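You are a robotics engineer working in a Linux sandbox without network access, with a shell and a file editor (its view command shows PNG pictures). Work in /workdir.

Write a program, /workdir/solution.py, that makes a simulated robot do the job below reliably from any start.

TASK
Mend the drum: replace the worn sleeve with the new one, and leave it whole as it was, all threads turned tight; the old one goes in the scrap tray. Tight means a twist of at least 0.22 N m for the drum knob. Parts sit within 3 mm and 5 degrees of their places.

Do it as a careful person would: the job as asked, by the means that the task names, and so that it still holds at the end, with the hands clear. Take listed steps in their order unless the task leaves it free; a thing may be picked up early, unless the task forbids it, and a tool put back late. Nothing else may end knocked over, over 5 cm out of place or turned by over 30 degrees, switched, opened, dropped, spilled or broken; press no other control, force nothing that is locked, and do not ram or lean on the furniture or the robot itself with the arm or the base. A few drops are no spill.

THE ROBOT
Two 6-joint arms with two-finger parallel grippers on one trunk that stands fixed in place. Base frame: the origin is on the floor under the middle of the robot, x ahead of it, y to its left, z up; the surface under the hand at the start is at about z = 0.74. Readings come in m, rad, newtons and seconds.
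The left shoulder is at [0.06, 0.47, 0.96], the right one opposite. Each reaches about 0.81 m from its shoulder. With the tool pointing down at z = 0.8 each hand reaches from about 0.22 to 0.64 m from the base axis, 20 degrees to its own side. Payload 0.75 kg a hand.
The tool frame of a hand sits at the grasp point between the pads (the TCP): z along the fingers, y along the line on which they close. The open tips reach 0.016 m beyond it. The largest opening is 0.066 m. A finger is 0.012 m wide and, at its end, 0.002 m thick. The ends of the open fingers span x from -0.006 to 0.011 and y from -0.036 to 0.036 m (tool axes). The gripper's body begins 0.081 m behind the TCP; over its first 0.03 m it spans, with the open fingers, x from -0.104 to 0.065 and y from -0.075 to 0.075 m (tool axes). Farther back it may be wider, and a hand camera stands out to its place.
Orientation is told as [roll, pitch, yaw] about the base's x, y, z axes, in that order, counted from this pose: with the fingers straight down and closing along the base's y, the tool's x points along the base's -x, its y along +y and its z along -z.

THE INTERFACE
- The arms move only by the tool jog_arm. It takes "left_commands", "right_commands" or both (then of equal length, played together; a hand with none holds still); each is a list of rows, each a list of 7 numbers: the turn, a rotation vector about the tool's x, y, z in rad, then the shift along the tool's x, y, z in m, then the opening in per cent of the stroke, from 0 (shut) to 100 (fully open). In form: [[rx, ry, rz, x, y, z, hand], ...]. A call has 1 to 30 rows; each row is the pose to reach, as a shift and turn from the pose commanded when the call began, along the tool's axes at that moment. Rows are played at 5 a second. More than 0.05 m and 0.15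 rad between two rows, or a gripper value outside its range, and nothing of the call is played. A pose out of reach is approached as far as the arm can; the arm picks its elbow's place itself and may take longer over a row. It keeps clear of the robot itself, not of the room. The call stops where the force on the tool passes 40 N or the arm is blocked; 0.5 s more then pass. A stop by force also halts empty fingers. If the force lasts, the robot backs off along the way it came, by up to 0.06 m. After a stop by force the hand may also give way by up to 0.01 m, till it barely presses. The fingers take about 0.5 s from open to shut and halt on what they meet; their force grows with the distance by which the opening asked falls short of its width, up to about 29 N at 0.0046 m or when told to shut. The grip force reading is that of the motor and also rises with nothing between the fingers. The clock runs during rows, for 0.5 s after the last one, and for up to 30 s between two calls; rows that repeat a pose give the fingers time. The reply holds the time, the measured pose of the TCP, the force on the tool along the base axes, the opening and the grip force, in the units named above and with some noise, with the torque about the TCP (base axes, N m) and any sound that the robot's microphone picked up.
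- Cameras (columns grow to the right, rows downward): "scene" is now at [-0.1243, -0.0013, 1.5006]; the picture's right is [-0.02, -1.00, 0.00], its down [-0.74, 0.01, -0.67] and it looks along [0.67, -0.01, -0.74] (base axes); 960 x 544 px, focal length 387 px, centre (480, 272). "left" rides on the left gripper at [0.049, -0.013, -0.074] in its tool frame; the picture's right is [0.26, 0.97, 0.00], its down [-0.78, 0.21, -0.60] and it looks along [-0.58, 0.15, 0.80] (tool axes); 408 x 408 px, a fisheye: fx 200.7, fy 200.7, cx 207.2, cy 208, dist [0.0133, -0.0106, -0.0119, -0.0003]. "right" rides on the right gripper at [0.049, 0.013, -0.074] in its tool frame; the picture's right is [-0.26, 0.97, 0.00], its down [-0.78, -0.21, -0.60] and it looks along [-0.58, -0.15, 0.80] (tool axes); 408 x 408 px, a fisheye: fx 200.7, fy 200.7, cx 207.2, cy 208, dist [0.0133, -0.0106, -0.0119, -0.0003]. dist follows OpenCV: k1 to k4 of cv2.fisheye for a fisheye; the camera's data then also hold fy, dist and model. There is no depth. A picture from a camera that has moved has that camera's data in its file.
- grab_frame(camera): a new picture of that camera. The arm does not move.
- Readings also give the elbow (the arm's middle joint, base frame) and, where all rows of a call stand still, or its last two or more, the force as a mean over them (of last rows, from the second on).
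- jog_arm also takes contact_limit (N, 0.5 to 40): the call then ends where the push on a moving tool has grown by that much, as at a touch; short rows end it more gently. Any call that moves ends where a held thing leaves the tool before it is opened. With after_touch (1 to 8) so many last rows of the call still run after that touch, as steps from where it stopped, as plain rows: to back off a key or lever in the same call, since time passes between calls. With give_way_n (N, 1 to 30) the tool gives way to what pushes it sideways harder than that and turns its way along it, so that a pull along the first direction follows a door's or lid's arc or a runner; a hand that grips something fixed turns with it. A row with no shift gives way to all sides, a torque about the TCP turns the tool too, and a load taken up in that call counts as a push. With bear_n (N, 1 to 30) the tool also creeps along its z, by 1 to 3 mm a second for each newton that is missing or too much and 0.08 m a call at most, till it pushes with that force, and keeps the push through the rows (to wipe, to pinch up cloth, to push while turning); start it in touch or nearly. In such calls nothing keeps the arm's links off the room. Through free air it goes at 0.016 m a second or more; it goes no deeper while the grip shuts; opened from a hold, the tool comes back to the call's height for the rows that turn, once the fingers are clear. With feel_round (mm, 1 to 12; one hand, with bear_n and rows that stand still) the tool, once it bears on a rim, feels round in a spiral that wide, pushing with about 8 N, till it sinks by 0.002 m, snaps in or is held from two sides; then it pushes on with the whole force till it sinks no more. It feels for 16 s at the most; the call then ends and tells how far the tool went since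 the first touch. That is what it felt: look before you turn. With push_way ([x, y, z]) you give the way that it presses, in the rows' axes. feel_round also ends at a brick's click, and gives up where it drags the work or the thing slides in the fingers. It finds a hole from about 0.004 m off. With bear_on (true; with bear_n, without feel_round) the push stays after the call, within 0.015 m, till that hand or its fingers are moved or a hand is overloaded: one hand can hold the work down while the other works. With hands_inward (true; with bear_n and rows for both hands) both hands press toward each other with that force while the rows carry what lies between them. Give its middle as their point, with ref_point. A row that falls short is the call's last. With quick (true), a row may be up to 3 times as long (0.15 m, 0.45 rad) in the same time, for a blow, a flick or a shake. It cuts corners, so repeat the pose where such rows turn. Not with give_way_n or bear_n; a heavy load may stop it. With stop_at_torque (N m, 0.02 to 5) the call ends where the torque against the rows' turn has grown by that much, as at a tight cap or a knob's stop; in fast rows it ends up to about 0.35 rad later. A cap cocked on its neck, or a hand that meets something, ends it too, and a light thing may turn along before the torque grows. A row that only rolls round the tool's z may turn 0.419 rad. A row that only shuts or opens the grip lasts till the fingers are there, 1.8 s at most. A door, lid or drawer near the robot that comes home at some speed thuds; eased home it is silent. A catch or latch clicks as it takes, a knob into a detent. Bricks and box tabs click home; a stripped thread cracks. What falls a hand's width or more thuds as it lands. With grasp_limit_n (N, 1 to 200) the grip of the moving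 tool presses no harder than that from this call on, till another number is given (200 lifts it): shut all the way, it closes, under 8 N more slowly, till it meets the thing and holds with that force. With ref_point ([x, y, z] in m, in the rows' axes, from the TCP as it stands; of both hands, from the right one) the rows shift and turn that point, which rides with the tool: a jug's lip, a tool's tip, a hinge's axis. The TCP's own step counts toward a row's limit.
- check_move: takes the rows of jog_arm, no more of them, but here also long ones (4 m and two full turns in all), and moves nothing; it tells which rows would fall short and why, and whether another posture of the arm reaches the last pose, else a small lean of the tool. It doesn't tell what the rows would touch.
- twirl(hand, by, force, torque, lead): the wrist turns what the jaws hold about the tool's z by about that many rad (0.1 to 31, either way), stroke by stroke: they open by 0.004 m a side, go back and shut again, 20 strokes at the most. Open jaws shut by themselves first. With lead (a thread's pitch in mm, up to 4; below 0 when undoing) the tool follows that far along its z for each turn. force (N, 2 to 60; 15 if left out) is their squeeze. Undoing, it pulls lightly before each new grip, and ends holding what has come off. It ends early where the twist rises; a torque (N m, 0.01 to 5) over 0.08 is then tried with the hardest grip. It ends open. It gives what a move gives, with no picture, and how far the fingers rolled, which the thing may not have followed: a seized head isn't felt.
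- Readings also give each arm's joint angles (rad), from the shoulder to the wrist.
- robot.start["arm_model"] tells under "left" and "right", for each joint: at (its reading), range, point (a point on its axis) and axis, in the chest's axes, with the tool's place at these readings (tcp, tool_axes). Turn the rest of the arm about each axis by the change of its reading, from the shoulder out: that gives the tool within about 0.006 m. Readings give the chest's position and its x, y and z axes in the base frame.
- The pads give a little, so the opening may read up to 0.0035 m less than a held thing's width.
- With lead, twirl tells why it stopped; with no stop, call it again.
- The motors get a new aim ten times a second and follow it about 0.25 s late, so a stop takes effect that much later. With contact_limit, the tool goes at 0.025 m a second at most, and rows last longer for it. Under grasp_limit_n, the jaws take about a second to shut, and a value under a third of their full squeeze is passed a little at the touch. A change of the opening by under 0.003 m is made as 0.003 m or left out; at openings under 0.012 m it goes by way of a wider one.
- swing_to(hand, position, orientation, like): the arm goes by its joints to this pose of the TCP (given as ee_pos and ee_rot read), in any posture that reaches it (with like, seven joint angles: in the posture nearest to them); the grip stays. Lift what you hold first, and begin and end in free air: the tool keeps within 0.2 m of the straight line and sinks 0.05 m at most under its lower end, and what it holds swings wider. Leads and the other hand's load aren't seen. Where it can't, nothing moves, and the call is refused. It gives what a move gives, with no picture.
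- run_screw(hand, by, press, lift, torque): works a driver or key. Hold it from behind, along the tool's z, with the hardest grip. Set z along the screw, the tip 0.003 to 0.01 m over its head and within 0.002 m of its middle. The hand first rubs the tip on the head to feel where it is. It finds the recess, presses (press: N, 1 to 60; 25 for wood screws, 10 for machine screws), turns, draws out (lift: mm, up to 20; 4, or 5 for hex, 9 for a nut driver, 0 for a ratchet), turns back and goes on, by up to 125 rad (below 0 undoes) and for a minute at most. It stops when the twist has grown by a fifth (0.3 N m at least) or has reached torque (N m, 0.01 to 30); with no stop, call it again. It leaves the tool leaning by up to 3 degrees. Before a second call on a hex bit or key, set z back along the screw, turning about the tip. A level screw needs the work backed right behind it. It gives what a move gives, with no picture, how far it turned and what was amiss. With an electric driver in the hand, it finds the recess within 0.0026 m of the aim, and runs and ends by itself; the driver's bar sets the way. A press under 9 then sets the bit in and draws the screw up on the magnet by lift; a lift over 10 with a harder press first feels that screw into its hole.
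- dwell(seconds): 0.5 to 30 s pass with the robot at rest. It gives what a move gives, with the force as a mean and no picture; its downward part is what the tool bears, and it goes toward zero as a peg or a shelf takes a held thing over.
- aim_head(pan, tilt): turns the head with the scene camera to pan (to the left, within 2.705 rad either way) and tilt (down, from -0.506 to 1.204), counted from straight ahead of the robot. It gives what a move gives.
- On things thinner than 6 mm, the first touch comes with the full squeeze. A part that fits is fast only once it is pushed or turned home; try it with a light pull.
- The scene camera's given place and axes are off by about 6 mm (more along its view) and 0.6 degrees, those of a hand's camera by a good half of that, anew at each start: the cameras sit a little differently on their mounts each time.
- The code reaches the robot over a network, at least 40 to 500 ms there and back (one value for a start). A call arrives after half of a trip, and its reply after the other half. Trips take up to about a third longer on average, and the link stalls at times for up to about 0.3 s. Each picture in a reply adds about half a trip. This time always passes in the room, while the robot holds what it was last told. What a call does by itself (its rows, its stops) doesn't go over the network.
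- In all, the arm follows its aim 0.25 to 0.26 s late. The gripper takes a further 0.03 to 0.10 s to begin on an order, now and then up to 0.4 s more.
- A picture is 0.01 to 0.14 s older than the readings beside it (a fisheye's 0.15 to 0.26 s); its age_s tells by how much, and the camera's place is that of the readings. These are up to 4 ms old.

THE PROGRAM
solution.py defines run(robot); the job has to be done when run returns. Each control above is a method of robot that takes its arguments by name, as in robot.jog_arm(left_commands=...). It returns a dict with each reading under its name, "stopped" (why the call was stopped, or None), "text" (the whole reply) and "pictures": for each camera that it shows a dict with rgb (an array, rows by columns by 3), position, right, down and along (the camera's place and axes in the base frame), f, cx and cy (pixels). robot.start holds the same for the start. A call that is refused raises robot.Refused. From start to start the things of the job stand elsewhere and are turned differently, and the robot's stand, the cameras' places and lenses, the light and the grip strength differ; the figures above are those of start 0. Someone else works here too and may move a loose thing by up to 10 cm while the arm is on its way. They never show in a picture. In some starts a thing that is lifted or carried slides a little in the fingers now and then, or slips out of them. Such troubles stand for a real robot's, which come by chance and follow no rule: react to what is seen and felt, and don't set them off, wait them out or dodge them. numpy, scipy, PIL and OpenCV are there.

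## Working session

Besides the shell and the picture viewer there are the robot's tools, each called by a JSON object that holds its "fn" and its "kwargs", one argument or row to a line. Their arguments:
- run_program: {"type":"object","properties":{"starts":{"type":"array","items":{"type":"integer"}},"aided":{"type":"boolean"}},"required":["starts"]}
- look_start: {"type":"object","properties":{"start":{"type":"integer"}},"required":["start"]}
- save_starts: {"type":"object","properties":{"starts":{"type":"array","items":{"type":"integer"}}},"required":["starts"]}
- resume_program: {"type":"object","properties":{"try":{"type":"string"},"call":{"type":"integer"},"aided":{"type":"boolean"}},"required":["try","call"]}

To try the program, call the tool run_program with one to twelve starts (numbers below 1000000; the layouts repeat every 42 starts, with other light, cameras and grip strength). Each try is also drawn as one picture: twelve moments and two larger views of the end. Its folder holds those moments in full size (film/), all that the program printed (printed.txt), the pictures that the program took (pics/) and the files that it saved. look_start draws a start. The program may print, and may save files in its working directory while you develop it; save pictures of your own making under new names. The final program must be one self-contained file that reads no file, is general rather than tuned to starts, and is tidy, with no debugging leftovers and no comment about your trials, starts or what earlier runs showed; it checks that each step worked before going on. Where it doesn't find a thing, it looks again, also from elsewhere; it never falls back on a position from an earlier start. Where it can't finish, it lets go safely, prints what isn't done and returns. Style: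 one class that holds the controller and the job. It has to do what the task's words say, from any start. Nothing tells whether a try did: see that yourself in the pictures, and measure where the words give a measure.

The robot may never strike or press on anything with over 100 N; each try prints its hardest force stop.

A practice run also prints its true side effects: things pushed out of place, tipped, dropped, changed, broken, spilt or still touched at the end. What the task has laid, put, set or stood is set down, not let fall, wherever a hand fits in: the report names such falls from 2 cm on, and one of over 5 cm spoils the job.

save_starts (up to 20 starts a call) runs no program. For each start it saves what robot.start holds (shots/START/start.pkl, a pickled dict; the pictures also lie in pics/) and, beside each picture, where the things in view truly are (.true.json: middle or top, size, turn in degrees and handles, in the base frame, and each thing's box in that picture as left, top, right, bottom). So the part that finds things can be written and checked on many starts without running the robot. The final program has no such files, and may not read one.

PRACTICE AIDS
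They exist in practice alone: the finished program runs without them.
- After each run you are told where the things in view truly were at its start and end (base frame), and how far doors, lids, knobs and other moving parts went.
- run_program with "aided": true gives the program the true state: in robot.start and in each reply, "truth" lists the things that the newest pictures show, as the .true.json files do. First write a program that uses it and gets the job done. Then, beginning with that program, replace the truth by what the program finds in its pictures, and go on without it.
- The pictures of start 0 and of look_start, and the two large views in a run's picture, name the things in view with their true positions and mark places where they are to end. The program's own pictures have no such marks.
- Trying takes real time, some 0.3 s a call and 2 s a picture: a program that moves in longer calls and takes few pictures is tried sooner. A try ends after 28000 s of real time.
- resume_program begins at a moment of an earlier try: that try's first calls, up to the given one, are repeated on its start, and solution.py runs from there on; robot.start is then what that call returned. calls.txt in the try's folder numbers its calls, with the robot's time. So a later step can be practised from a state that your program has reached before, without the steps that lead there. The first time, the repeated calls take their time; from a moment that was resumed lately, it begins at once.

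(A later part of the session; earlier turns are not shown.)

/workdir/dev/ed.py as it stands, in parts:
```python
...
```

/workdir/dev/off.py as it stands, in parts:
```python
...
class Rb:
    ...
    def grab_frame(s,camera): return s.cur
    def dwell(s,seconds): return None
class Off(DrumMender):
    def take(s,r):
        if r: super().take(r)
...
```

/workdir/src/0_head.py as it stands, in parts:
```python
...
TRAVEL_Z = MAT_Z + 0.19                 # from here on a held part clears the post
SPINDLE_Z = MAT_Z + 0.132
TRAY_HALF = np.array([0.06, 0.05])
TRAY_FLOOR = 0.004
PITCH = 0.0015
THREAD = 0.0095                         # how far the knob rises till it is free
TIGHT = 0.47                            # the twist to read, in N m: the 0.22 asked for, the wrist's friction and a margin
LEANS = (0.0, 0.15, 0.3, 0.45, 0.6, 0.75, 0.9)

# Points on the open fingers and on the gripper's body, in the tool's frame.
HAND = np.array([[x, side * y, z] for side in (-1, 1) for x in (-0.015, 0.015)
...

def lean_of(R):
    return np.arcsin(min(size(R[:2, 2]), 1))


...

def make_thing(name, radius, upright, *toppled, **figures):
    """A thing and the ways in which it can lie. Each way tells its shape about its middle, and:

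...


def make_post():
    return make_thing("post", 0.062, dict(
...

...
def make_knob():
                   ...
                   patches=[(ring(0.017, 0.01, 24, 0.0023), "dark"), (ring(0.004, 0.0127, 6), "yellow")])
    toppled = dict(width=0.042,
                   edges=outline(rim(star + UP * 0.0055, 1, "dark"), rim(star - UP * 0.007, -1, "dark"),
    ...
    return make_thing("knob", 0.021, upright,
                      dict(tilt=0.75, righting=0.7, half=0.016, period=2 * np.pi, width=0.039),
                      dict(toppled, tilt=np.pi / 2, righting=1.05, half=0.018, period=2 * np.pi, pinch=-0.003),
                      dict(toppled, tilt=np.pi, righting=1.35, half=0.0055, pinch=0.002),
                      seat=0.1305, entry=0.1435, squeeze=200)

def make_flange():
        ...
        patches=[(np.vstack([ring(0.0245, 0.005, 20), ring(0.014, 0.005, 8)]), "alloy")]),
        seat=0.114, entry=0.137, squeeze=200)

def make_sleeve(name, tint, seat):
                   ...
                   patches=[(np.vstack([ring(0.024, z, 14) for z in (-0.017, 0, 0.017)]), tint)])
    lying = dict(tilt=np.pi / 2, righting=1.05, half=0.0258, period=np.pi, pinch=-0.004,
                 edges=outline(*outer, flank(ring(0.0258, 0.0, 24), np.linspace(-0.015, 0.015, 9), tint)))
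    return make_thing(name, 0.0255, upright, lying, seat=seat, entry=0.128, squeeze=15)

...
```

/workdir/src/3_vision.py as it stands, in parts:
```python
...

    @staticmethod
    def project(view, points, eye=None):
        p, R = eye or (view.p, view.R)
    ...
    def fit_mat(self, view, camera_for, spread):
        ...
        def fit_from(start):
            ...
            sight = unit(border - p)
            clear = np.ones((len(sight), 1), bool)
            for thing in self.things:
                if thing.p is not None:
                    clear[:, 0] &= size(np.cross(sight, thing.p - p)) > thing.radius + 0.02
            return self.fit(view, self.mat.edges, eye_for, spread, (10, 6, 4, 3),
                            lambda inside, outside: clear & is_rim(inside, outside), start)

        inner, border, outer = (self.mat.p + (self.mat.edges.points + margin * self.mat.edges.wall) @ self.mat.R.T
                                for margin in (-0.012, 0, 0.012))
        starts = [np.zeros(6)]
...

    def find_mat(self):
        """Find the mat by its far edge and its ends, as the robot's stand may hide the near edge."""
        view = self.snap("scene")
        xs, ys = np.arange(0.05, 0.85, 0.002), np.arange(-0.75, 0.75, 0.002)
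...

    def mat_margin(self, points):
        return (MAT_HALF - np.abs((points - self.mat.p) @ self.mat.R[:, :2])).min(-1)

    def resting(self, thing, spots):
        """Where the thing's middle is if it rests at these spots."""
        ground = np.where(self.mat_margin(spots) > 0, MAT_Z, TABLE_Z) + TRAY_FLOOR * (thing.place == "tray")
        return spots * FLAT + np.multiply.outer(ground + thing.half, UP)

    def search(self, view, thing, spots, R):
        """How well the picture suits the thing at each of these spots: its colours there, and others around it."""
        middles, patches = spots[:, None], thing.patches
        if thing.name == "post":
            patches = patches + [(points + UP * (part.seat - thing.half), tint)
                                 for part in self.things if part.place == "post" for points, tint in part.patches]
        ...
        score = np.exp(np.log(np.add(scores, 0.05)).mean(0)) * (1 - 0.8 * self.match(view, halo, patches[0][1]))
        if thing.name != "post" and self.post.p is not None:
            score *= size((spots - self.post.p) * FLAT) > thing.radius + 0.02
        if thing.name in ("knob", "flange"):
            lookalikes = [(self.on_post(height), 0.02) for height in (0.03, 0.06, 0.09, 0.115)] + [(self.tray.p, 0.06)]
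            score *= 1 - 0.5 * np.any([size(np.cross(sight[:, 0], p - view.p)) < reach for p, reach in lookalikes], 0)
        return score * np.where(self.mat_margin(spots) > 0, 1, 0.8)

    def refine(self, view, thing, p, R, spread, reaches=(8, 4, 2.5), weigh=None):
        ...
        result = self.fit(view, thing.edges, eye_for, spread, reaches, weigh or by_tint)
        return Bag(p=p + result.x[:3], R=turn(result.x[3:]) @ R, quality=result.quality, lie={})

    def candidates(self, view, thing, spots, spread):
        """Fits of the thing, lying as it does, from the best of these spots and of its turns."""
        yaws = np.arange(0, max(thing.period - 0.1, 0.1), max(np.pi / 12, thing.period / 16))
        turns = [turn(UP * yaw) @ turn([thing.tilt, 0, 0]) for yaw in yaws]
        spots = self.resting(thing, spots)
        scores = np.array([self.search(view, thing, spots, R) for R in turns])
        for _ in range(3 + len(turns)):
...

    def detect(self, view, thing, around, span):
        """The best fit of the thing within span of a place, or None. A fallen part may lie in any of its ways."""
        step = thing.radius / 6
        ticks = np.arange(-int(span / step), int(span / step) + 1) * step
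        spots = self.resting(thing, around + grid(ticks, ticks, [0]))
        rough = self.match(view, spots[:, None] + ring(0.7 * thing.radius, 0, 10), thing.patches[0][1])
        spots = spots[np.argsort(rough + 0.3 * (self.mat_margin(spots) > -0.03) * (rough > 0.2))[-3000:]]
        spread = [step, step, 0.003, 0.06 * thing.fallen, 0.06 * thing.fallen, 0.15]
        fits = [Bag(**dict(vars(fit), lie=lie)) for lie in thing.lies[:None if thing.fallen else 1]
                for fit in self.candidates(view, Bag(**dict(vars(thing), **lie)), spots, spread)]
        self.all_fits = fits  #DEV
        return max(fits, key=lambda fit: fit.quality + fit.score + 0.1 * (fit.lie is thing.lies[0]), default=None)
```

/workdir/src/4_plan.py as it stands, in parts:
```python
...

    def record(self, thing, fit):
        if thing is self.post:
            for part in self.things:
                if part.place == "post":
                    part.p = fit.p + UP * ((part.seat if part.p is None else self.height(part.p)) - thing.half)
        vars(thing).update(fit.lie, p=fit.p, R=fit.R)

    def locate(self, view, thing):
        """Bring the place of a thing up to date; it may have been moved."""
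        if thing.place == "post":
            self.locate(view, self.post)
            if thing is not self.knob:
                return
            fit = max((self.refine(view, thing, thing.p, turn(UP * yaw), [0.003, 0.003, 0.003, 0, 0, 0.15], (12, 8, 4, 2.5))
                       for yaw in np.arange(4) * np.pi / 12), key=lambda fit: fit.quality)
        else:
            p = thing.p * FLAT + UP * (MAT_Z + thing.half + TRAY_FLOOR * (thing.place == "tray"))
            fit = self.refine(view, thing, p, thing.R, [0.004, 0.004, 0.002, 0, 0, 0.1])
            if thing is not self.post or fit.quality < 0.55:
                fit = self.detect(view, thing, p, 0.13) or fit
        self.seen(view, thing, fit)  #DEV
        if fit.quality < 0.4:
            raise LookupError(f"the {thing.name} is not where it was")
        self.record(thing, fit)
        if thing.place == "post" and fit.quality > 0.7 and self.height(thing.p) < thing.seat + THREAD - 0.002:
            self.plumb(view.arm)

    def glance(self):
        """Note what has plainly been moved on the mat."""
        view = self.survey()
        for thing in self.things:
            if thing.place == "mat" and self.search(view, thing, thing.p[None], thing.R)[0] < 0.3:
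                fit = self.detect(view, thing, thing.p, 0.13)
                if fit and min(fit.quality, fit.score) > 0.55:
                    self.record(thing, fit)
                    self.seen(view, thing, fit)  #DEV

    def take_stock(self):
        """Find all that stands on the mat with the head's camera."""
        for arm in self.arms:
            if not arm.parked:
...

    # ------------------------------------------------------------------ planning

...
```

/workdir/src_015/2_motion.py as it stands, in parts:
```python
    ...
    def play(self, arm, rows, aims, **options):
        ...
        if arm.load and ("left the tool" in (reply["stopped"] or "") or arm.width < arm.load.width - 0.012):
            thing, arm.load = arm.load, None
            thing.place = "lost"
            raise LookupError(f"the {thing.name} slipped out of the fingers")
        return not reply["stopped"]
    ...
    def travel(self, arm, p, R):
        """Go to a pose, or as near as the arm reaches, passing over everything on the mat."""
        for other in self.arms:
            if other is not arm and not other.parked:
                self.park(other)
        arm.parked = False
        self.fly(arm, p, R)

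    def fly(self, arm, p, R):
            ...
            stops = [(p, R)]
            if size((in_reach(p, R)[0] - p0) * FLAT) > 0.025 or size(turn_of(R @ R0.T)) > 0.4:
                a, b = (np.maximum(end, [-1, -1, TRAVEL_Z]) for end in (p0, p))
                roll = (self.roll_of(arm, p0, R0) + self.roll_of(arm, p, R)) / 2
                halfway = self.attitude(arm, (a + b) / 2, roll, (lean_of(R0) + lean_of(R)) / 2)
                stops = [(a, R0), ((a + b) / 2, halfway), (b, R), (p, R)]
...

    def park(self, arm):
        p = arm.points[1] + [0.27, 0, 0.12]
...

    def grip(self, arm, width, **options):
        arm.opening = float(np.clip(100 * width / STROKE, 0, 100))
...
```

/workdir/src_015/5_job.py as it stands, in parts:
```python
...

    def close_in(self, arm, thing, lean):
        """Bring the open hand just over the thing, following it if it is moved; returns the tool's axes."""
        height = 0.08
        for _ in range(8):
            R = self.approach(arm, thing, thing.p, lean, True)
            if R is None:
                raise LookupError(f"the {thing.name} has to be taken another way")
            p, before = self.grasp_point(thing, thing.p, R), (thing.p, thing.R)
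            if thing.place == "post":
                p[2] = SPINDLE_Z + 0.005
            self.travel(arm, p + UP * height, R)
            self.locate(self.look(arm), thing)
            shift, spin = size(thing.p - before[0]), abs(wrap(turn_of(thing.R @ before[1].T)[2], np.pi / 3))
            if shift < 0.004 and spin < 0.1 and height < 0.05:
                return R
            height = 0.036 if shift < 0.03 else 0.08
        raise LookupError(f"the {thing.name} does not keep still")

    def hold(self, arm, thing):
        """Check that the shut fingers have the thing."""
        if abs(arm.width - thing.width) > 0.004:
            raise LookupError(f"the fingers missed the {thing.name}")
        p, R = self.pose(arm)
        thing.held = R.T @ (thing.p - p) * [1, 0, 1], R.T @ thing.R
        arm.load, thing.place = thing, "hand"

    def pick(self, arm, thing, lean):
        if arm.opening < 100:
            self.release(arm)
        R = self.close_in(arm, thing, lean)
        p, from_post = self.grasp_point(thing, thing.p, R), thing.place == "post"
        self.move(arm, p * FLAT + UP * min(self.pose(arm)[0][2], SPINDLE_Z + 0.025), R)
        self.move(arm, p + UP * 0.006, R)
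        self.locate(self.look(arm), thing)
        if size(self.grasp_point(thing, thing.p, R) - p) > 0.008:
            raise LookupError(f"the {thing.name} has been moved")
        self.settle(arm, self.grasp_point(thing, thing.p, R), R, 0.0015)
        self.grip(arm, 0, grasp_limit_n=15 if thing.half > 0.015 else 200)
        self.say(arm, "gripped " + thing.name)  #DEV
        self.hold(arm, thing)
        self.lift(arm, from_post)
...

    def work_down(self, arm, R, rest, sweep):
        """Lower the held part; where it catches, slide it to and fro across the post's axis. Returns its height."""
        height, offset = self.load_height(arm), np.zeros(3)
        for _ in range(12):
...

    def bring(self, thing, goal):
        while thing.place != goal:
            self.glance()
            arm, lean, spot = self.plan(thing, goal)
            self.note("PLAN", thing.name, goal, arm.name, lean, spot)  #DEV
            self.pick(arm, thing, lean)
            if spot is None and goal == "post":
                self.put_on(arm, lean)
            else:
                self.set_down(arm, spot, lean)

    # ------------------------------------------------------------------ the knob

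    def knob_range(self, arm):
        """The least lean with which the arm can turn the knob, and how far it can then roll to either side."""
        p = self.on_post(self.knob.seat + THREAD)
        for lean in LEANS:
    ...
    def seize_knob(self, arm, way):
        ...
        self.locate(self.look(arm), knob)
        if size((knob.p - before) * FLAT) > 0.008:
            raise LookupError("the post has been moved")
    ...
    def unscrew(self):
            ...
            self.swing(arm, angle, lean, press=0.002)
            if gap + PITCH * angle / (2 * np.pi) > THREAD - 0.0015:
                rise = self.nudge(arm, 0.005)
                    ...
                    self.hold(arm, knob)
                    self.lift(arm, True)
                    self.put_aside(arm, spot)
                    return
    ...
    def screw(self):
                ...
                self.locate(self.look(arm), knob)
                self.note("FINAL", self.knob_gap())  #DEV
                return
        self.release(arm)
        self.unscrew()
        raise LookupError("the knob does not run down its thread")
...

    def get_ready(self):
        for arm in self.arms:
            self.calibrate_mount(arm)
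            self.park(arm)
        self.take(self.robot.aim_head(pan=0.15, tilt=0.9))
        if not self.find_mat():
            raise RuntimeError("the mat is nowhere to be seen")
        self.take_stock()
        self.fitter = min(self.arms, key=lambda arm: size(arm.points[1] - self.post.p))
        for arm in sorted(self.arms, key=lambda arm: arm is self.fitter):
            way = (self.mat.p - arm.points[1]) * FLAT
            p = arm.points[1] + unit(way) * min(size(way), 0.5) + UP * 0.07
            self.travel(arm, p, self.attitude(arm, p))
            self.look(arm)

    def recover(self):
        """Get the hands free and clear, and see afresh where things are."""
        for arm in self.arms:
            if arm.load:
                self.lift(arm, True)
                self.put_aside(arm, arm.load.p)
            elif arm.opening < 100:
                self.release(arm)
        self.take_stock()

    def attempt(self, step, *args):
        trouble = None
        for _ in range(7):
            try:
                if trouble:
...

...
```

```bash
cd /workdir && cat > /tmp/e.py <<'EOF'
exec(open('dev/ed.py').read())
# ---- head
sub(H,'''def lean_of(R):
    return np.arcsin(min(size(R[:2, 2]), 1))
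''','''def lean_of(up):
    """The tool's lean at which this direction in its frame points up."""
    return np.arctan2(-up[0], -up[2])


def apart(a, b):
    return size((a - b) * FLAT)


def margin(box, half, points):
    """How far points lie inside a rectangle."""
    return (half - np.abs((points - box.p) @ box.R[:, :2])).min(-1)
''')
between(H,'def make_thing(','def make_post','''def make_thing(name, radius, upright, *toppled, seat=None, **figures):
    """A thing and the ways in which it can lie. Each way tells its shape about its middle, and:

    half: the middle's height; period: the turn that repeats it; pinch: how far over the middle the pads take it;
    width: their opening then; tilt: its turn away from upright; righting: the turn that tips it back;
    tipped: how much higher its middle is after that.
    Of a part of the drum, seat is the middle's height on the post, rest that to which it slides by itself,
    and entry that where it first meets the post.
    Its place is "post", "mat", "tray", "hand", "lost", or "astray" if it has been found again.
    """
    upright = dict(dict(tilt=0.0, righting=0.0, tipped=0.0, period=0.0), **upright)
    return Bag(name=name, radius=radius, lies=[upright] + [dict(upright, **lie) for lie in toppled], **upright,
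               seat=seat, **figures, p=UP * (seat or 0), R=np.eye(3), place="mat")


''')
sub(H,'''dict(tilt=0.75, righting=0.7, half=0.016, period=2 * np.pi, width=0.039),
                      dict(toppled, tilt=np.pi / 2, righting=1.05, half=0.018, period=2 * np.pi, pinch=-0.003),
                      dict(toppled, tilt=np.pi, righting=1.35, half=0.0055, pinch=0.002),
                      seat=0.1305, entry=0.1435, squeeze=200)''','''dict(tilt=0.75, righting=0.7, half=0.016, tipped=-0.004, period=2 * np.pi, width=0.039),
                      dict(toppled, tilt=np.pi / 2, righting=1.05, half=0.018, tipped=0.003, period=2 * np.pi),
                      dict(toppled, tilt=np.pi, righting=1.35, half=0.0055, tipped=0.015, pinch=0.002, width=0.0353),
                      seat=0.1305, rest=0.14, entry=0.1435, squeeze=200)''')
sub(H,"toppled = dict(width=0.042,","toppled = dict(width=0.04, pinch=-0.003,")
sub(H,"seat=0.114, entry","seat=0.114, rest=0.114, entry")
sub(H,"half=0.0258, period","half=0.0258, tipped=0.004, period")
sub(H,"seat=seat, entry=0.128","seat=seat, rest=seat, entry=0.128")
sub(H,"THREAD = 0.0095                         # how far the knob rises till it is free\n","")
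# ---- motion
sub(M,'''            thing, arm.load = arm.load, None
            thing.place = "lost"
''','''            thing, arm.load = arm.load, None
            thing.p, thing.place = self.pose(arm)[0], "lost"
''')
sub(M,"(lean_of(R0) + lean_of(R)) / 2","(lean_of(R0[2]) + lean_of(R[2])) / 2")
sub(M,"size((in_reach(p, R)[0] - p0) * FLAT)","apart(in_reach(p, R)[0], p0)")
# ---- vision
sub(V,'''            clear = np.ones((len(sight), 1), bool)
            for thing in self.things:
                if thing.p is not None:
                    clear[:, 0] &= size(np.cross(sight, thing.p - p)) > thing.radius + 0.02
''','''            clear = np.all([size(np.cross(sight, thing.p - p)) > thing.radius + 0.02 for thing in self.things], 0)
''')
sub(V,"clear & is_rim","clear[:, None] & is_rim")
sub(V,"(self.mat.edges.points + margin * self.mat.edges.wall) @ self.mat.R.T\n                                for margin in","(self.mat.edges.points + shift * self.mat.edges.wall) @ self.mat.R.T\n                                for shift in")
between(V,"    def mat_margin","    def search",'''    def resting(self, thing, spots):
        """Where the thing's middle is if it rests at these spots."""
        ground = np.where(margin(self.mat, MAT_HALF, spots) > 0, MAT_Z, TABLE_Z)
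        if thing.seat:
            off = apart(spots, self.post.p)
            ground = np.select([off < 0.025, off < self.post.radius, margin(self.tray, TRAY_HALF, spots) > 0],
                               MAT_Z + np.array([thing.entry - thing.half, self.post.half, TRAY_FLOOR]), ground)
        return spots * FLAT + np.multiply.outer(ground + thing.half, UP)

''')
sub(V,'''        if thing.name != "post" and self.post.p is not None:
            score *= size((spots - self.post.p) * FLAT) > thing.radius + 0.02
        if thing.name in ("knob", "flange"):
            lookalikes = [(self.on_post(height), 0.02) for height in (0.03, 0.06, 0.09, 0.115)] + [(self.tray.p, 0.06)]
            score *= 1 - 0.5 * np.any([size(np.cross(sight[:, 0], p - view.p)) < reach for p, reach in lookalikes], 0)
        return score * np.where(self.mat_margin(spots) > 0, 1, 0.8)''','''        if thing.name in ("knob", "flange", "scrap tray"):
            lookalikes = [(self.on_post(height), 0.02) for height in (0.01, 0.035, 0.06, 0.09, 0.115)]
            lookalikes += [(self.tray.p, 0.06)] if thing.seat else []
            score *= 1 - 0.5 * np.any([size(np.cross(sight[:, 0], p - view.p)) < reach for p, reach in lookalikes], 0)
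        return score * np.where(margin(self.mat, MAT_HALF, spots) > 0, 1, 0.8)''')
sub(V,'''        return Bag(p=p + result.x[:3], R=turn(result.x[3:]) @ R, quality=result.quality, lie={})''','''        return Bag(p=p + result.x[:3], R=turn(result.x[3:]) @ R, quality=result.quality, lie={})''')
between(V,"    def detect",None,'''    def detect(self, view, thing, around, span):
        """The best fit of the thing within span of a place, or None. A part that has fallen may lie in any way."""
        step, fallen = thing.radius / 6, bool(thing.seat) and thing.place in ("lost", "astray")
        ticks = np.arange(-int(span / step), int(span / step) + 1) * step
        spots = self.resting(thing, around + grid(ticks, ticks, [0]))
        rough = self.match(view, spots[:, None] + ring(0.7 * thing.radius, 0, 10), thing.patches[0][1])
        spots = spots[np.argsort(rough + 0.3 * (margin(self.mat, MAT_HALF, spots) > -0.03) * (rough > 0.2))[-3000:]]
        spread = [step, step, 0.003, 0.06 * fallen, 0.06 * fallen, 0.15]
        fits = [Bag(**dict(vars(fit), lie=lie)) for lie in thing.lies[:None if fallen else 1]
                for fit in self.candidates(view, Bag(**dict(vars(thing), **lie)), spots, spread)]
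        self.all_fits = fits  #DEV
        return max(fits, key=lambda fit: fit.quality + fit.score + 0.1 * (fit.lie["tilt"] == thing.tilt), default=None)

''')
# ---- plan
between(P,"    def record","    # ------------------------------------------------------------------ planning",'''    def record(self, thing, fit):
        if thing is self.post:
            for part in self.things:
                if part.place == "post":
                    part.p = fit.p + UP * (self.height(part.p) - thing.half)
        vars(thing).update(fit.lie, p=fit.p, R=fit.R)

    def best_fit(self, view, thing, poses, spread):
        return max((self.refine(view, thing, p, R, spread, (12, 8, 4, 2.5)) for p, R in poses), key=lambda fit: fit.quality)

    def locate(self, view, thing):
        """Bring the place of a thing up to date; it may have been moved."""
        if thing.place == "post":
            self.locate(view, self.post)
            if thing is not self.knob:
                return
            fit = self.best_fit(view, thing, [(thing.p, R) for R in turns_of(thing)], [0.003] * 3 + [0, 0, 0.15])
        else:
            fit = self.refine(view, thing, self.resting(thing, thing.p), thing.R, [0.004, 0.004, 0.002, 0, 0, 0.1])
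            if thing is not self.post or fit.quality < 0.55:
                fit = self.detect(view, thing, thing.p, 0.13) or fit
        self.seen(view, thing, fit)  #DEV
        if fit.quality < (0.25 if thing.place == "astray" else 0.4):
            thing.place = "lost"
            raise LookupError(f"the {thing.name} is not where it was")
        self.record(thing, fit)
        if thing.place == "post" and fit.quality > 0.7 and self.height(thing.p) < thing.rest - 0.002:
            self.plumb(view.arm)

    def glance(self):
        """Note with the head's camera what plainly stands elsewhere on the mat."""
        view = self.survey()
        for thing in self.things:
            if thing.place == "mat" and self.search(view, thing, thing.p[None], thing.R)[0] < 0.3:
                fit = self.detect(view, thing, thing.p, 0.13)
                if fit and min(fit.quality, fit.score) > 0.55:
                    self.record(thing, fit)
                    self.seen(view, thing, fit)  #DEV

    def look_at(self, p):
        """A slanting view of a place from the nearer hand."""
        arm = self.nearer_arm(p)
        stand = p * FLAT - 0.1 * unit((p - arm.points[1]) * FLAT) + UP * TRAVEL_Z
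        self.travel(arm, stand, self.attitude(arm, stand))
        return self.look(arm)

    def find_on_post(self, thing):
        """Look whether the part is round the core or the spindle, and how high."""
        view = self.look_at(self.post.p)
        self.locate(view, self.post)
        poses = [(self.on_post(height), R) for height in np.arange(thing.seat, thing.entry, 0.008) for R in turns_of(thing)]
        fit = self.best_fit(view, thing, poses, [0.001, 0.001, 0.005, 0, 0, 0.15])
        self.seen(view, thing, fit); self.note("ONPOST", thing.name, self.height(fit.p) - thing.rest, apart(fit.p, self.post.p), fit.quality)  #DEV
        if fit.quality > 0.25 and apart(fit.p, self.post.p) < 0.005 and self.height(fit.p) > thing.seat - 0.005:
            thing.p, thing.R, thing.place = self.on_post(max(self.height(fit.p), thing.seat)), fit.R, "post"
        return thing.place == "post"

    def find(self, thing):
        """Seek a lost thing: on the post, where the head's camera suggests, where it was, and all over the mat."""
        vars(thing).update(thing.lies[0])
        if thing.seat and apart(thing.p, self.post.p) < 0.08 and self.find_on_post(thing):
            return
        self.make_way()
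        hint = self.detect(self.survey(), thing, self.mat.p, 0.45)
        sweep = self.mat.p + grid([-0.06, 0.14], [-0.28, 0, 0.28], [0]) @ self.mat.R.T
        for p in [(hint or thing).p, thing.p, *sweep[np.argsort(size(sweep - thing.p))]]:
            if margin(self.mat, MAT_HALF, p) > -0.15:
                view = self.look_at(p)
                fit = self.detect(view, thing, p, 0.15)
                if fit: self.seen(view, thing, fit); self.note("FIND", p, fit.score, fit.lie["tilt"])  #DEV
                if fit and min(fit.quality, fit.score) > 0.35 and fit.quality + fit.score > 1.1:
                    self.record(thing, fit)
                    thing.place = "astray" if thing.seat else "mat"
                    if thing is self.worn and margin(self.tray, TRAY_HALF, thing.p) > 0.018:
                        thing.place = "tray"
                    return
        raise RuntimeError(f"the {thing.name} is nowhere to be seen")

    def gauge(self, arm, view):
        """Measure how the held part sits in the fingers; it may have slid down."""
        thing, (p, R) = arm.load, self.pose(arm)
        poses = [(p + R @ thing.held[0] - UP * slide, R @ thing.held[1]) for slide in (0, 0.006, 0.012)]
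        fit = self.best_fit(view, thing, poses, [0.004] * 3 + [0.04] * 3)
        if fit.quality > 0.45:
            thing.held = R.T @ (fit.p - p), R.T @ fit.R
        thing.p = p + R @ thing.held[0]
        self.seen(view, thing, fit)  #DEV

''')
sub(H,'''def make_post():''','''def turns_of(thing):
    """Turns about the vertical that cover all the looks of a thing, lying as it does."""
    yaws = np.arange(0, max(thing.period - 0.1, 0.1), max(np.pi / 12, thing.period / 16))
    return [turn(UP * yaw) @ turn([thing.tilt, 0, 0]) for yaw in yaws]


def make_post():''')
sub(V,'''        yaws = np.arange(0, max(thing.period - 0.1, 0.1), max(np.pi / 12, thing.period / 16))
        turns = [turn(UP * yaw) @ turn([thing.tilt, 0, 0]) for yaw in yaws]
        spots = self.resting(thing, spots)
''','''        turns, spots = turns_of(thing), self.resting(thing, spots)
''')
EOF
python /tmp/e.py; cat > /tmp/t6.py <<'EOF'
exec(open('/workdir/dev/off.py').read())
for s in range(40):
    T=truth(s); print(s,*[(np.array(T[n]['centre'][:2])*100).round().astype(int) if n in T else None for n in ('sanding drum parts board','drum setting post','scrap tray','new sleeve')],end=' | ' if s%2==0 else '\n')
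EOF
python /tmp/t6.py
```

```text
0 [42  8] [36  9] [ 49 -16] [49 28] | 1 [35 21] [31 28] [40 -4] [33 43]
2 [39  9] [32 18] [ 44 -16] [45 18] | 3 [41 -2] [39 -7] [ 47 -27] [41  8]
4 [37 20] [43 13] [42 -5] [41 28] | 5 [34 22] [42 15] [42 -3] [42 36]
6 [37 17] [36 13] [44 -7] [29 35] | 7 None [32 21] None [38 42]
8 [39  4] [32 11] [49  5] [44 16] | 9 [38  6] [34 12] [ 43 -19] [36 29]
10 [41 11] [50  8] [ 47 -14] [46 26] | 11 [39 17] [34 17] [46 -8] [50 31]
12 [44 19] [41 20] [49 -6] [40 46] | 13 None [32 27] None [38 49]
14 [38 22] [38 21] [42 -4] [35 48] | 15 [47  7] [41  6] [ 53 -18] [58  8]
16 [43  7] [39  9] [ 48 -18] [55  7] | 17 [45 22] [41 28] [50 -3] [45 15]
18 [39 11] [40  5] [ 45 -14] [33 24] | 19 [33 18] [32 10] [39 -6] [42 32]
20 [43 10] [44  1] [ 49 -15] [49 38] | 21 [47 12] [40 14] [ 53 -13] [54 21]
22 [44 10] [38 13] [ 51 -14] [55 27] | 23 [36  0] [35  0] [ 41 -25] [43 24]
24 [47 11] [48  8] [ 52 -14] [57 24] | 25 [34 15] [35  8] [ 39 -10] [42 26]
26 [32 10] [38  8] [ 37 -15] [25 18] | 27 [50  7] [48 14] [ 56 -18] [42 28]
28 [42 11] [45  2] [ 49 -14] [51 21] | 29 [50  6] [49  9] [ 55 -19] [50 25]
30 [48 12] [47 16] [ 55 -13] [60 18] | 31 [47 10] [55 17] [ 53 -15] [42 33]
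32 [44 15] [39 10] [56 13] [42 32] | 33 [47 12] [52 15] [ 54 -13] [51 30]
34 [38  0] [34  1] [ 42 -25] [43 13] | 35 [32 25] [40 18] [38  0] [32 37]
36 [46 10] [41  6] [56 19] [39 20] | 37 [36  9] [40 13] [ 42 -16] [47 28]
38 [34 11] [36 17] [ 38 -14] [35 41] | 39 [45  2] [46 -7] [ 50 -23] [53 26]
```

```bash
cd /workdir && cat > /tmp/e.py <<'EOF'
exec(open('dev/ed.py').read())
sub(M,'''        for other in self.arms:
            if other is not arm and not other.parked:
                self.park(other)
        arm.parked = False
''','''        self.make_way(arm)
        arm.parked = False
''')
between(M,"    def park","    def grip",'''    def make_way(self, but=None):
        """Park the arms at the sides."""
        for arm in self.arms:
            if arm is not but and not arm.parked:
                p = arm.points[1] + [0.27, 0, 0.12]
                self.fly(arm, p, self.attitude(arm, p))
                arm.parked = True

''')
between(P,"    @staticmethod\n    def grasp_point",None,'''    def nearer_arm(self, p):
        return min(self.arms, key=lambda arm: size(arm.points[1] - p) - 0.03 * (arm is self.fitter))

    @staticmethod
    def grasp_point(thing, p, R):
        pad = np.array([0.0 if thing.period else 0.002, 0, 0.01])
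        return p + UP * (thing.pinch + 0.006 * size(R[:2, 2])) - R @ pad

    def room_for(self, points, but):
        """The least gap between each of these points and the robot's stand, the drum and the loose things."""
        gaps = [np.maximum(points[:, 0] - 0.18, points[:, 2] - 0.835)]
        if "drum" not in but:
            gaps.append(np.maximum(apart(points, self.post.p) - 0.03, points[:, 2] - CLEAR_Z))
        for thing in self.things:
            if thing.place not in ("post", "hand") and thing.name not in but:
                aside = np.abs(margin(thing, TRAY_HALF, points)) if thing is self.tray else apart(points, thing.p) - thing.radius
                gaps.append(np.maximum(aside, points[:, 2] - thing.p[2] - thing.half))
        return np.min(gaps, 0)

    def approach(self, arm, thing, p, lean, taking=False, spare=0.0):
        """Tool axes with which the arm can leave the thing at p or take it from there, or None."""
        off_post = apart(p, self.post.p)
        but = [other.name for other in self.things if other is thing or apart(other.p, p) < 0.01]
        but += ["post"] * int(off_post < 0.075) + ["drum"] * int(off_post < 0.03)
        lift = max(CLEAR_Z + thing.half - p[2], 0) if off_post < 0.03 else 0.045
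        rolls = np.linspace(-2.4, 2.4, 17)
        if taking and thing.period:
            facing = thing.R @ turn(UP * np.sign(lean * thing.tilt) * np.pi / 2)
            rolls = wrap(self.roll_of(arm, p, facing), thing.period) + np.arange(-2, 3) * thing.period
        for roll in sorted(rolls[np.abs(rolls) < 2.7], key=abs):
            R = self.attitude(arm, p, roll, lean)
            tcp = self.grasp_point(thing, p, R)
            bend = min(self.wrist_bend(arm, tcp, R), self.wrist_bend(arm, tcp, self.attitude(arm, p, 0, lean)))
            if (max(self.overreach(arm, tcp, R), self.overreach(arm, tcp + UP * lift, R)) < -spare
                    and bend > 0.25 + 10 * spare and self.room_for(tcp + HAND @ R.T, but).min() > 0.006 + spare):
                return R
        return None

    def can_serve(self, arm, thing, p, lean, taking=False):
        return self.approach(arm, thing, p, lean, taking, spare=0.004) is not None

    def free_spot(self, thing, near, ways):
        """The nearest place on the mat with room for the thing that all these arms and leans serve, or None."""
        spots = grid(*[np.arange(0.04 - half, half - 0.039, 0.02) for half in MAT_HALF], [thing.half + thing.tipped])
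        spots = self.mat.p + spots @ self.mat.R.T
        room = np.minimum(self.room_for(spots, [thing.name]), apart(spots, self.post.p) - 0.075)
        for k in np.argsort(apart(spots, near) + (room < 0.06)):
            if room[k] > 0.042 and all(self.overreach(arm, spots[k], self.attitude(arm, spots[k], 0, lean)) < -0.015
                                       and self.can_serve(arm, thing, spots[k], lean) for arm, lean in ways):
                return spots[k]
        return None

    def target(self, thing, goal):
        return self.on_post(thing.seat) if goal == "post" else self.resting(thing, self.tray.p)

    def ways(self, thing, p, leans, taking=False):
        """The arms and leans that serve for the thing at p, the best first."""
        arms = sorted(self.arms, key=lambda arm: arm is not self.fitter)[:1 if apart(p, self.post.p) < 0.03 else 2]
        return [(arm, lean) for lean in leans for arm in arms if self.can_serve(arm, thing, p, lean, taking)]

    def plan(self, thing, goal):
        """The arm and lean for the thing's next trip, and the spot on the mat where that ends, if it does."""
        if thing.tilt:
            near = self.mat.p
            pairs = [((arm, lean), [(arm, lean - np.sign(lean) * thing.righting)])
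                     for arm, lean in self.ways(thing, thing.p, RIGHTING_LEANS, True)]
        else:
            near = self.post.p + [-0.03, 0.12 * np.sign(self.fitter.points[1][1]), 0]
            takers = self.ways(thing, thing.p, LEANS, True)
            bringers = self.ways(thing, self.target(thing, "tray" if goal == "tray" else "post"), LEANS)
            bringers = [way for way in bringers if way[1] <= max(bringers[0][1], 0.65 if goal == "tray" else 0.35)]
            pairs = sorted(((a, [a, b]) for a in takers for b in bringers), key=lambda pair: pair[0][1] + pair[1][1][1])
            for (arm, lean), (_, (other, its_lean)) in pairs:
                if goal != "mat" and arm is other and lean == its_lean:
                    return arm, lean, None
        for taker, ways in pairs:
            spot = self.free_spot(thing, near, ways)
            if spot is not None:
                return *taker, spot
        raise RuntimeError(f"there is no way within reach for the {thing.name}")

''')
sub(H,"SPINDLE_Z = MAT_Z + 0.132\n","SPINDLE_Z = MAT_Z + 0.132\nCLEAR_Z = SPINDLE_Z + 0.012\n")
sub(H,"LEANS = (0.0, 0.15, 0.3, 0.45, 0.6, 0.75, 0.9)\n","LEANS = (0.0, 0.15, 0.3, 0.45, 0.6, 0.75, 0.9)\nRIGHTING_LEANS = (-0.45, -0.6, -0.25, 0.6, 0.8, -0.1, 0.4)\n")
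# ---- job
between(J,"    def close_in","    def work_down",'''    def close_in(self, arm, thing, lean):
        """Bring the open hand just over the thing, following it if it is moved; returns the tool's axes."""
        if arm.opening < 100:
            self.release(arm)
        height, tilt = 0.08, thing.tilt
        for _ in range(8):
            R = self.approach(arm, thing, thing.p, lean, True)
            if R is None or thing.tilt != tilt:
                raise LookupError(f"the {thing.name} has to be taken another way")
            p, before = self.grasp_point(thing, thing.p, R), (thing.p, thing.R)
            if apart(thing.p, self.post.p) < 0.03:
                p[2] = max(p[2], SPINDLE_Z + 0.005)
            self.travel(arm, p + UP * height, R)
            self.locate(self.look(arm), thing)
            shift, spin = size(thing.p - before[0]), abs(wrap(turn_of(thing.R @ before[1].T)[2], np.pi / 3))
            if shift < 0.004 and spin < 0.1 and height < 0.05 and thing.tilt == tilt:
                return R
            height = 0.036 if shift < 0.03 else 0.08
        raise LookupError(f"the {thing.name} does not keep still")

    def hold(self, arm, thing):
        """Check that the shut fingers have the thing, and note which way in it is to point up when it is put down."""
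        if abs(arm.width - thing.width) > (0.007 if thing.tilt else 0.004):
            raise LookupError(f"the fingers missed the {thing.name}")
        p, R = self.pose(arm)
        thing.held = R.T @ (thing.p - p) * [1, 0, 1], R.T @ thing.R
        thing.top = thing.R.T @ turn(np.sign(lean_of(R[2])) * thing.righting * R[:, 1]) @ UP if thing.tilt else UP
        arm.load, thing.place = thing, "hand"

    def pick(self, arm, thing, lean):
        R = self.close_in(arm, thing, lean)
        p = self.grasp_point(thing, thing.p, R)
        self.move(arm, p * FLAT + UP * min(self.pose(arm)[0][2], SPINDLE_Z + 0.025), R)
        self.move(arm, p + UP * 0.006, R)
        if not thing.tilt:
            self.locate(self.look(arm), thing)
            if size(self.grasp_point(thing, thing.p, R) - p) > 0.008 or thing.tilt:
                raise LookupError(f"the {thing.name} has been moved")
        self.settle(arm, self.grasp_point(thing, thing.p, R), R, 0.0015)
        self.grip(arm, 0, grasp_limit_n=thing.squeeze)
        self.say(arm, "gripped " + thing.name)  #DEV
        self.hold(arm, thing)
        self.lift(arm)

    def lift(self, arm):
        thing, (p, R) = arm.load, self.pose(arm)
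        rise = CLEAR_Z + thing.half - (p + R @ thing.held[0])[2] if apart(p, self.post.p) < 0.04 else 0.02
        if not self.move(arm, p + UP * max(rise, 0.005), R, step=0.007, free=False):
            raise LookupError(f"the {thing.name} does not come up")
        self.gauge(arm, self.look(arm))

    @staticmethod
    def carrying_lean(arm):
        return lean_of(arm.load.held[1] @ arm.load.top)

    @staticmethod
    def carrying_pose(arm, p, R):
        """The tool's pose near R with the held part at p, the right way up."""
        offset, axes = arm.load.held
        R = turn(np.cross(R @ axes @ arm.load.top, UP)) @ R
        return p - R @ offset, R

    def hover(self, arm, p, height):
        """Carry the held part to a height over where it is to go; returns the tool's axes and a picture from there."""
        R = self.approach(arm, arm.load, p, self.carrying_lean(arm), spare=-0.004)
        if R is None:
            raise LookupError(f"the place for the {arm.load.name} is out of reach")
        self.travel(arm, *self.carrying_pose(arm, p + UP * height, R))
        view = self.look(arm)
        self.gauge(arm, view)
        return R, view

    def set_down(self, arm, spot):
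        """Stand the held part at a spot on the mat, or without one in the tray."""
        thing, in_tray = arm.load, spot is None
        for _ in range(4):
            p = self.target(thing, "tray") if in_tray else spot
            R, view = self.hover(arm, p, 0.09 if in_tray else 0.02)
            if not in_tray:
                break
            self.locate(view, self.tray)
            if size(self.target(thing, "tray") - p) < 0.008:
                p = self.target(thing, "tray")
                self.move(arm, *self.carrying_pose(arm, p + UP * 0.035, R))
                break
        else:
            raise LookupError("the tray does not keep still")
        self.move(arm, *self.carrying_pose(arm, p - UP * 0.003, R), step=0.006, free=False)
        self.say(arm, "down")  #DEV
        if self.load_height(arm) > self.height(p) + 0.007:
            raise LookupError(f"something is in the way of the {thing.name}")
        self.release(arm, STROKE if thing.tilt else thing.width + 0.012)
        thing.p, thing.place = p, "astray" if thing.tilt else "tray" if in_tray else "mat"
        vars(thing).update(thing.lies[0], R=np.eye(3))
        tcp, R = self.pose(arm)
        self.move(arm, tcp + UP * 0.045, R)
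        self.locate(self.look(arm), thing)
        if in_tray and margin(self.tray, TRAY_HALF, thing.p) < 0.018:
            thing.place = "astray"

    def put_aside(self, arm, near):
        """Stand the held part on the nearest free spot that the arm reaches with its present hold."""
        spot = self.free_spot(arm.load, near, [(arm, self.carrying_lean(arm))])
        if spot is None:
            raise RuntimeError(f"there is no room for the {arm.load.name}")
        self.set_down(arm, spot)

    def put_on(self, arm):
        """Slip the held part over the core or the spindle, and down till it rests. The knob is kept in the hand."""
        thing = arm.load
        for _ in range(4):
            p = self.on_post(thing.seat)
            R, view = self.hover(arm, p, CLEAR_Z + thing.half - p[2])
            self.locate(view, self.post)
            if apart(self.post.p, p) < 0.004:
                break
        height = thing.entry
        for sweep in (0.0015, 0.002, 0.003, 0.004):
            self.move(arm, *self.carrying_pose(arm, self.on_post(height + 0.004), R))
            view = self.look(arm)
            self.gauge(arm, view)
            self.locate(view, self.post)
            self.settle(arm, *self.carrying_pose(arm, self.on_post(height + 0.003), R), 0.0008)
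            self.say(arm, "over")  #DEV
            height = self.work_down(arm, R, sweep)
            if height < thing.rest + 0.0025:
                break
        else:
            raise LookupError(f"the {thing.name} does not go on")
        thing.p, thing.place = self.on_post(thing.rest), "post"
        if thing is not self.knob:
            self.release(arm)
            self.move(arm, self.pose(arm)[0] * FLAT + UP * (SPINDLE_Z + 0.025), R)
            thing.place = "lost"
            self.find(thing)

''')
sub(J,"def work_down(self, arm, R, rest, sweep):","def work_down(self, arm, R, sweep):")
sub(J,"height, offset = self.load_height(arm), np.zeros(3)","height, rest, offset = self.load_height(arm), arm.load.rest, np.zeros(3)")
between(J,"    def bring","    # ------------------------------------------------------------------ the knob",'''    def bring(self, thing, goal):
        """Take a part to the "post", the "mat" or the "tray", by way of the mat if one trip won't do."""
        for _ in range(7):
            if thing.place == goal and (goal != "post" or self.height(thing.p) < thing.rest + 0.005):
                return
            self.glance()
            arm, lean, spot = self.plan(thing, goal)
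            self.note("PLAN", thing.name, goal, arm.name, lean, spot)  #DEV
            self.pick(arm, thing, lean)
            if spot is None and goal == "post":
                self.put_on(arm)
            else:
                self.set_down(arm, spot)
        raise RuntimeError(f"the {thing.name} does not get to its place")

''')
sub(J,"self.on_post(self.knob.seat + THREAD)","self.on_post(self.knob.rest)")
sub(J,"> THREAD - 0.0015:","> knob.rest - knob.seat - 0.0015:")
sub(J,"size((knob.p - before) * FLAT)","apart(knob.p, before)")
sub(J,"self.lift(arm, True)\n                    self.put_aside","self.lift(arm)\n                    self.put_aside")
sub(J,'''                self.note("FINAL", self.knob_gap())  #DEV
                return
''','''                self.note("FINAL", self.knob_gap())  #DEV
                if self.knob_gap() < 0.0025:
                    return
''')
between(J,"    def get_ready",None,'''    def get_ready(self):
        """Find the mat and what stands on it, and let each arm learn its errors from a view of the whole mat."""
        known = [self.calibrate_mount(arm) for arm in self.arms]
        self.make_way()
        if not all(mount or self.calibrate_mount(arm) for arm, mount in zip(self.arms, known)):
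            raise LookupError("a hand's camera does not see its fingers")
        if not any(self.find_mat(pan, tilt) for pan, tilt in ((0.15, 0.9), (-0.15, 0.8), (0.45, 0.8))):
            raise LookupError("the mat is nowhere to be seen")
        view = self.survey()
        for thing in (self.post, self.tray, self.new):
            fit = self.detect(view, thing, self.mat.p, 0.4)
            if fit:
                self.record(thing, fit)
                self.seen(view, thing, fit)  #DEV
            else:
                thing.place = "lost"
        for arm in sorted(self.arms, key=lambda arm: arm is self.nearer_arm(self.post.p)):
            way = (self.mat.p - arm.points[1]) * FLAT
            p = arm.points[1] + unit(way) * min(size(way), 0.5) + UP * 0.07
            self.travel(arm, p, self.attitude(arm, p))
            self.look(arm)

    def free_hands(self):
        for arm in self.arms:
            if arm.load:
                self.lift(arm)
                self.put_aside(arm, arm.load.p)
            elif arm.opening < 100:
                self.release(arm)

    def attempt(self, step, *args):
        """Do a step, beginning with free hands and every thing's place known; after a mishap, begin it again."""
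        for _ in range(10):
            try:
                self.free_hands()
                for thing in self.things:
                    if thing.place == "lost":
                        self.find(thing)
                self.fitter = self.nearer_arm(self.post.p) if self.post.p.any() else None
                return step(*args)
            except LookupError as error:
                mishap = error
                self.trouble()  #DEV
        raise RuntimeError(mishap)

    def mend(self):
        steps = [("find the things", self.get_ready),
                 ("undo the knob", self.unscrew),
                 ("put the knob aside", self.bring, self.knob, "mat"),
                 ("take the flange off", self.bring, self.flange, "mat"),
                 ("take the blue sleeve off", self.bring, self.blue, "mat"),
                 ("put the worn sleeve in the tray", self.bring, self.worn, "tray"),
                 ("fit the new sleeve", self.bring, self.new, "post"),
                 ("put the blue sleeve back", self.bring, self.blue, "post"),
                 ("put the flange back", self.bring, self.flange, "post"),
                 ("screw the knob tight", self.screw)]
        try:
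            while steps:
                self.attempt(*steps[0][1:])
                steps.pop(0)
            print("The drum is mended, and the worn sleeve is in the scrap tray.")
        except RuntimeError as error:
            print(f"Stopped, as {error}. Not done: {'; '.join(step[0] for step in steps)}.")
            self.trouble()  #DEV
        for withdraw in (self.free_hands, self.make_way):
            try:
                withdraw()
            except (LookupError, RuntimeError) as error:
                print(f"The hands may not be free and clear, as {error}.")
''')
sub(V,'''    def find_mat(self):
        """Find the mat by its far edge and its ends, as the robot's stand may hide the near edge."""
''','''    def find_mat(self, pan, tilt):
        """Find the mat by its far edge and its ends, as the robot's stand may hide the near edge."""
        self.take(self.robot.aim_head(pan=pan, tilt=tilt))
''')
sub('dev/off.py',"    def dwell(s,seconds): return None\n","    def dwell(s,seconds): return None\n    def aim_head(s,pan,tilt): return None\n")
EOF
python /tmp/e.py; cat > /tmp/t5.py <<'EOF'
exec(open('/workdir/dev/off.py').read())
import sys
N=int(sys.argv[1]); rng=np.random.default_rng(int(sys.argv[2])); bad=0; tot=0
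for s in range(40):
  d=start(s);T=truth(s)
  if 'sanding drum parts board' not in T: continue
  for rep in range(N or 1):
    B=Off(Rb(d)); t0=time.time(); setmat(B,T)
    for th in B.things:
        th.p=np.array(T[NAMES[th.name]]['centre']); th.R=turn(UP*np.radians(T[NAMES[th.name]]['yaw'] or 0))
    B.post.p[2]=.76
    B.fitter = B.nearer_arm(B.post.p); o=[s,B.fitter.name[0],np.round(B.knob_range(B.fitter),2)]
    try:
      for th,g in ((B.knob,'mat'),(B.flange, "mat"), (B.blue, "mat"), (B.worn, "tray"), (B.new, "post"),(B.blue, "post"), (B.flange, "post"), (B.knob, "post")):
        if N and th.place=='mat':
            for _ in range(50):
                p=th.p+turn(UP*rng.uniform(0,7))[0]*rng.uniform(.05,.1)
                if B.room_for(p[None],[th.name])[0]>th.radius+0.005 and margin(B.mat,MAT_HALF,p)>0.02: th.p=p; break
            th.R=turn(UP*rng.uniform(0,7)); tot+=1
        while th.place!=g and len(o)<20:
            a,l,sp=B.plan(th,g); o+=[th.name[0].upper()+a.name[0]+(str(l)[1:] if l else '')]
            th.p,th.place=(B.target(th,g),g) if sp is None else (sp,'mat')
    except RuntimeError as e: bad+=1; print(*o,e,th.p*100,'room %.3f post %.3f'%(B.room_for(th.p[None],[th.name])[0],apart(th.p,B.post.p)),len(B.ways(th,th.p,LEANS,True)))
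    if not N or len(o)>=20: print(*o,'%.1f'%(time.time()-t0))
print(bad,tot)
EOF
timeout 500 python /tmp/t5.py 0 0
```

```text
0 l [0.  2.6] Kl Fl Bl Wl Wr Nl Bl Fl Kl 0.3
1 l [0.  2.6] Kl Fl Bl Wl.3 Nl Bl Fl Kl 0.2
2 l [0.  2.6] Kl Fl Bl Wl Wr Nl Bl Fl Kl 0.2
3 r [0.  2.6] Kr Fr Br Wr Nl Nr Br Fr Kr 0.2
4 l [0.  2.6] Kl Fl Bl Wl.45 Nl Bl Fl Kl 0.2
5 l [0.  2.6] Kl Fl Bl Wl.3 Nl Bl Fl Kl 0.2
6 l [0.  2.6] Kl Fl Bl Wl Wr Nl Bl Fl Kl 0.2
8 l [0.  2.6] Kl Fl Bl Wl.3 Nl Bl Fl Kl 0.2
9 l [0.  2.6] Kl Fl Bl Wl Wr Nl Bl Fl Kl 0.3
10 l [0.45 1.1 ] Kl.3 Fl.3 Bl.3 Wl.3 Wr Nl.3 Bl.3 Fl.3 Kl.3 0.4
11 l [0.  2.6] Kl Fl Bl Wl Wr Nl Bl Fl Kl 0.2
12 l [0.  2.6] Kl Fl Bl Wl Wr.15 Nl Bl Fl Kl 0.3
14 l [0.  2.6] Kl Fl Bl Wl.3 Nl Bl Fl Kl 0.2
15 l [0.  2.6] Kl Fl Bl Wl.3 Wr Nl.45 Nl Bl Fl Kl 0.4
16 l [0.  2.6] Kl Fl Bl Wl Wr Nl.45 Nl Bl Fl Kl 0.3
17 l [0.  2.6] Kl Fl Bl Wl Wr.3 Nl Bl Fl Kl 0.3
18 l [0.  2.6] Kl Fl Bl Wl Wr Nl Bl Fl Kl 0.2
19 l [0.  2.6] Kl Fl Bl Wl.45 Nl Bl Fl Kl 0.2
20 l [0.45 1.1 ] Kl.3 Fl.3 Bl.3 Wl.3 Wr Nl.3 Bl.3 Fl.3 Kl.3 0.3
21 l [0.  2.6] Kl Fl Bl Wl Wr.15 Nl Bl Fl Kl 0.2
22 l [0.  2.6] Kl Fl Bl Wl Wr Nl Bl Fl Kl 0.2
23 l [0.  2.6] Kl.15 Fl Bl.15 Wl.15 Wr Nl.15 Bl.15 Fl Kl.15 0.3
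24 l [0.3 1.2] Kl.15 Fl.15 Bl.15 Wl.15 Wr.15 Nl.15 Bl.15 Fl.15 Kl.15 0.2
25 l [0.  2.6] Kl Fl Bl Wl Wr Nl Bl Fl Kl 0.3
26 l [0.  2.6] Kl Fl Bl Wl Wr Nl Bl Fl Kl 0.2
27 l [0.  2.6] Kl Fl Bl Wl Wr.15 Nl Bl Fl Kl 0.2
28 l [0.45 1.1 ] Kl.3 Fl.3 Bl.3 Wl.3 Wr Nl.3 Bl.3 Fl.3 Kl.3 0.3
29 l [0.3 1.2] Kl.15 Fl.15 Bl.3 Wl.3 Wr Nl.3 Bl.3 Fl.15 Kl.15 0.3
30 l [0.  2.6] Kl Fl Bl Wl Wr.3 Nl.3 Bl Fl Kl 0.2
31 l [0.3 1.2] Kl.15 Fl.15 Bl.3 Wl.3 Wr.15 Nl.3 Bl.3 Fl.15 Kl.15 0.3
32 l [0.  2.6] Kl Fl Bl Wl.3 Nl Bl Fl Kl 0.2
33 l [0.  2.6] Kl.15 Fl.15 Bl.15 Wl.15 Wr.15 Nl.15 Bl.15 Fl.15 Kl.15 0.3
34 l [0.  2.6] Kl Fl Bl Wl.3 Wr Nl Bl Fl Kl 0.3
35 l [0.  2.6] Kl Fl Bl Wl.15 Nl Bl Fl Kl 0.2
36 l [0.  2.6] Kl Fl Bl Wl.15 Nl Bl Fl Kl 0.2
37 l [0.  2.6] Kl Fl Bl Wl Wr Nl Bl Fl Kl 0.2
38 l [0.  2.6] Kl Fl Bl Wl Wr Nl Bl Fl Kl 0.2
39 r [0.15 1.1 ] Kr.15 Fr.15 Br.15 Wr.15 Nl Nr.15 Br.15 Fr.15 Kr.15 0.2
0 0
```

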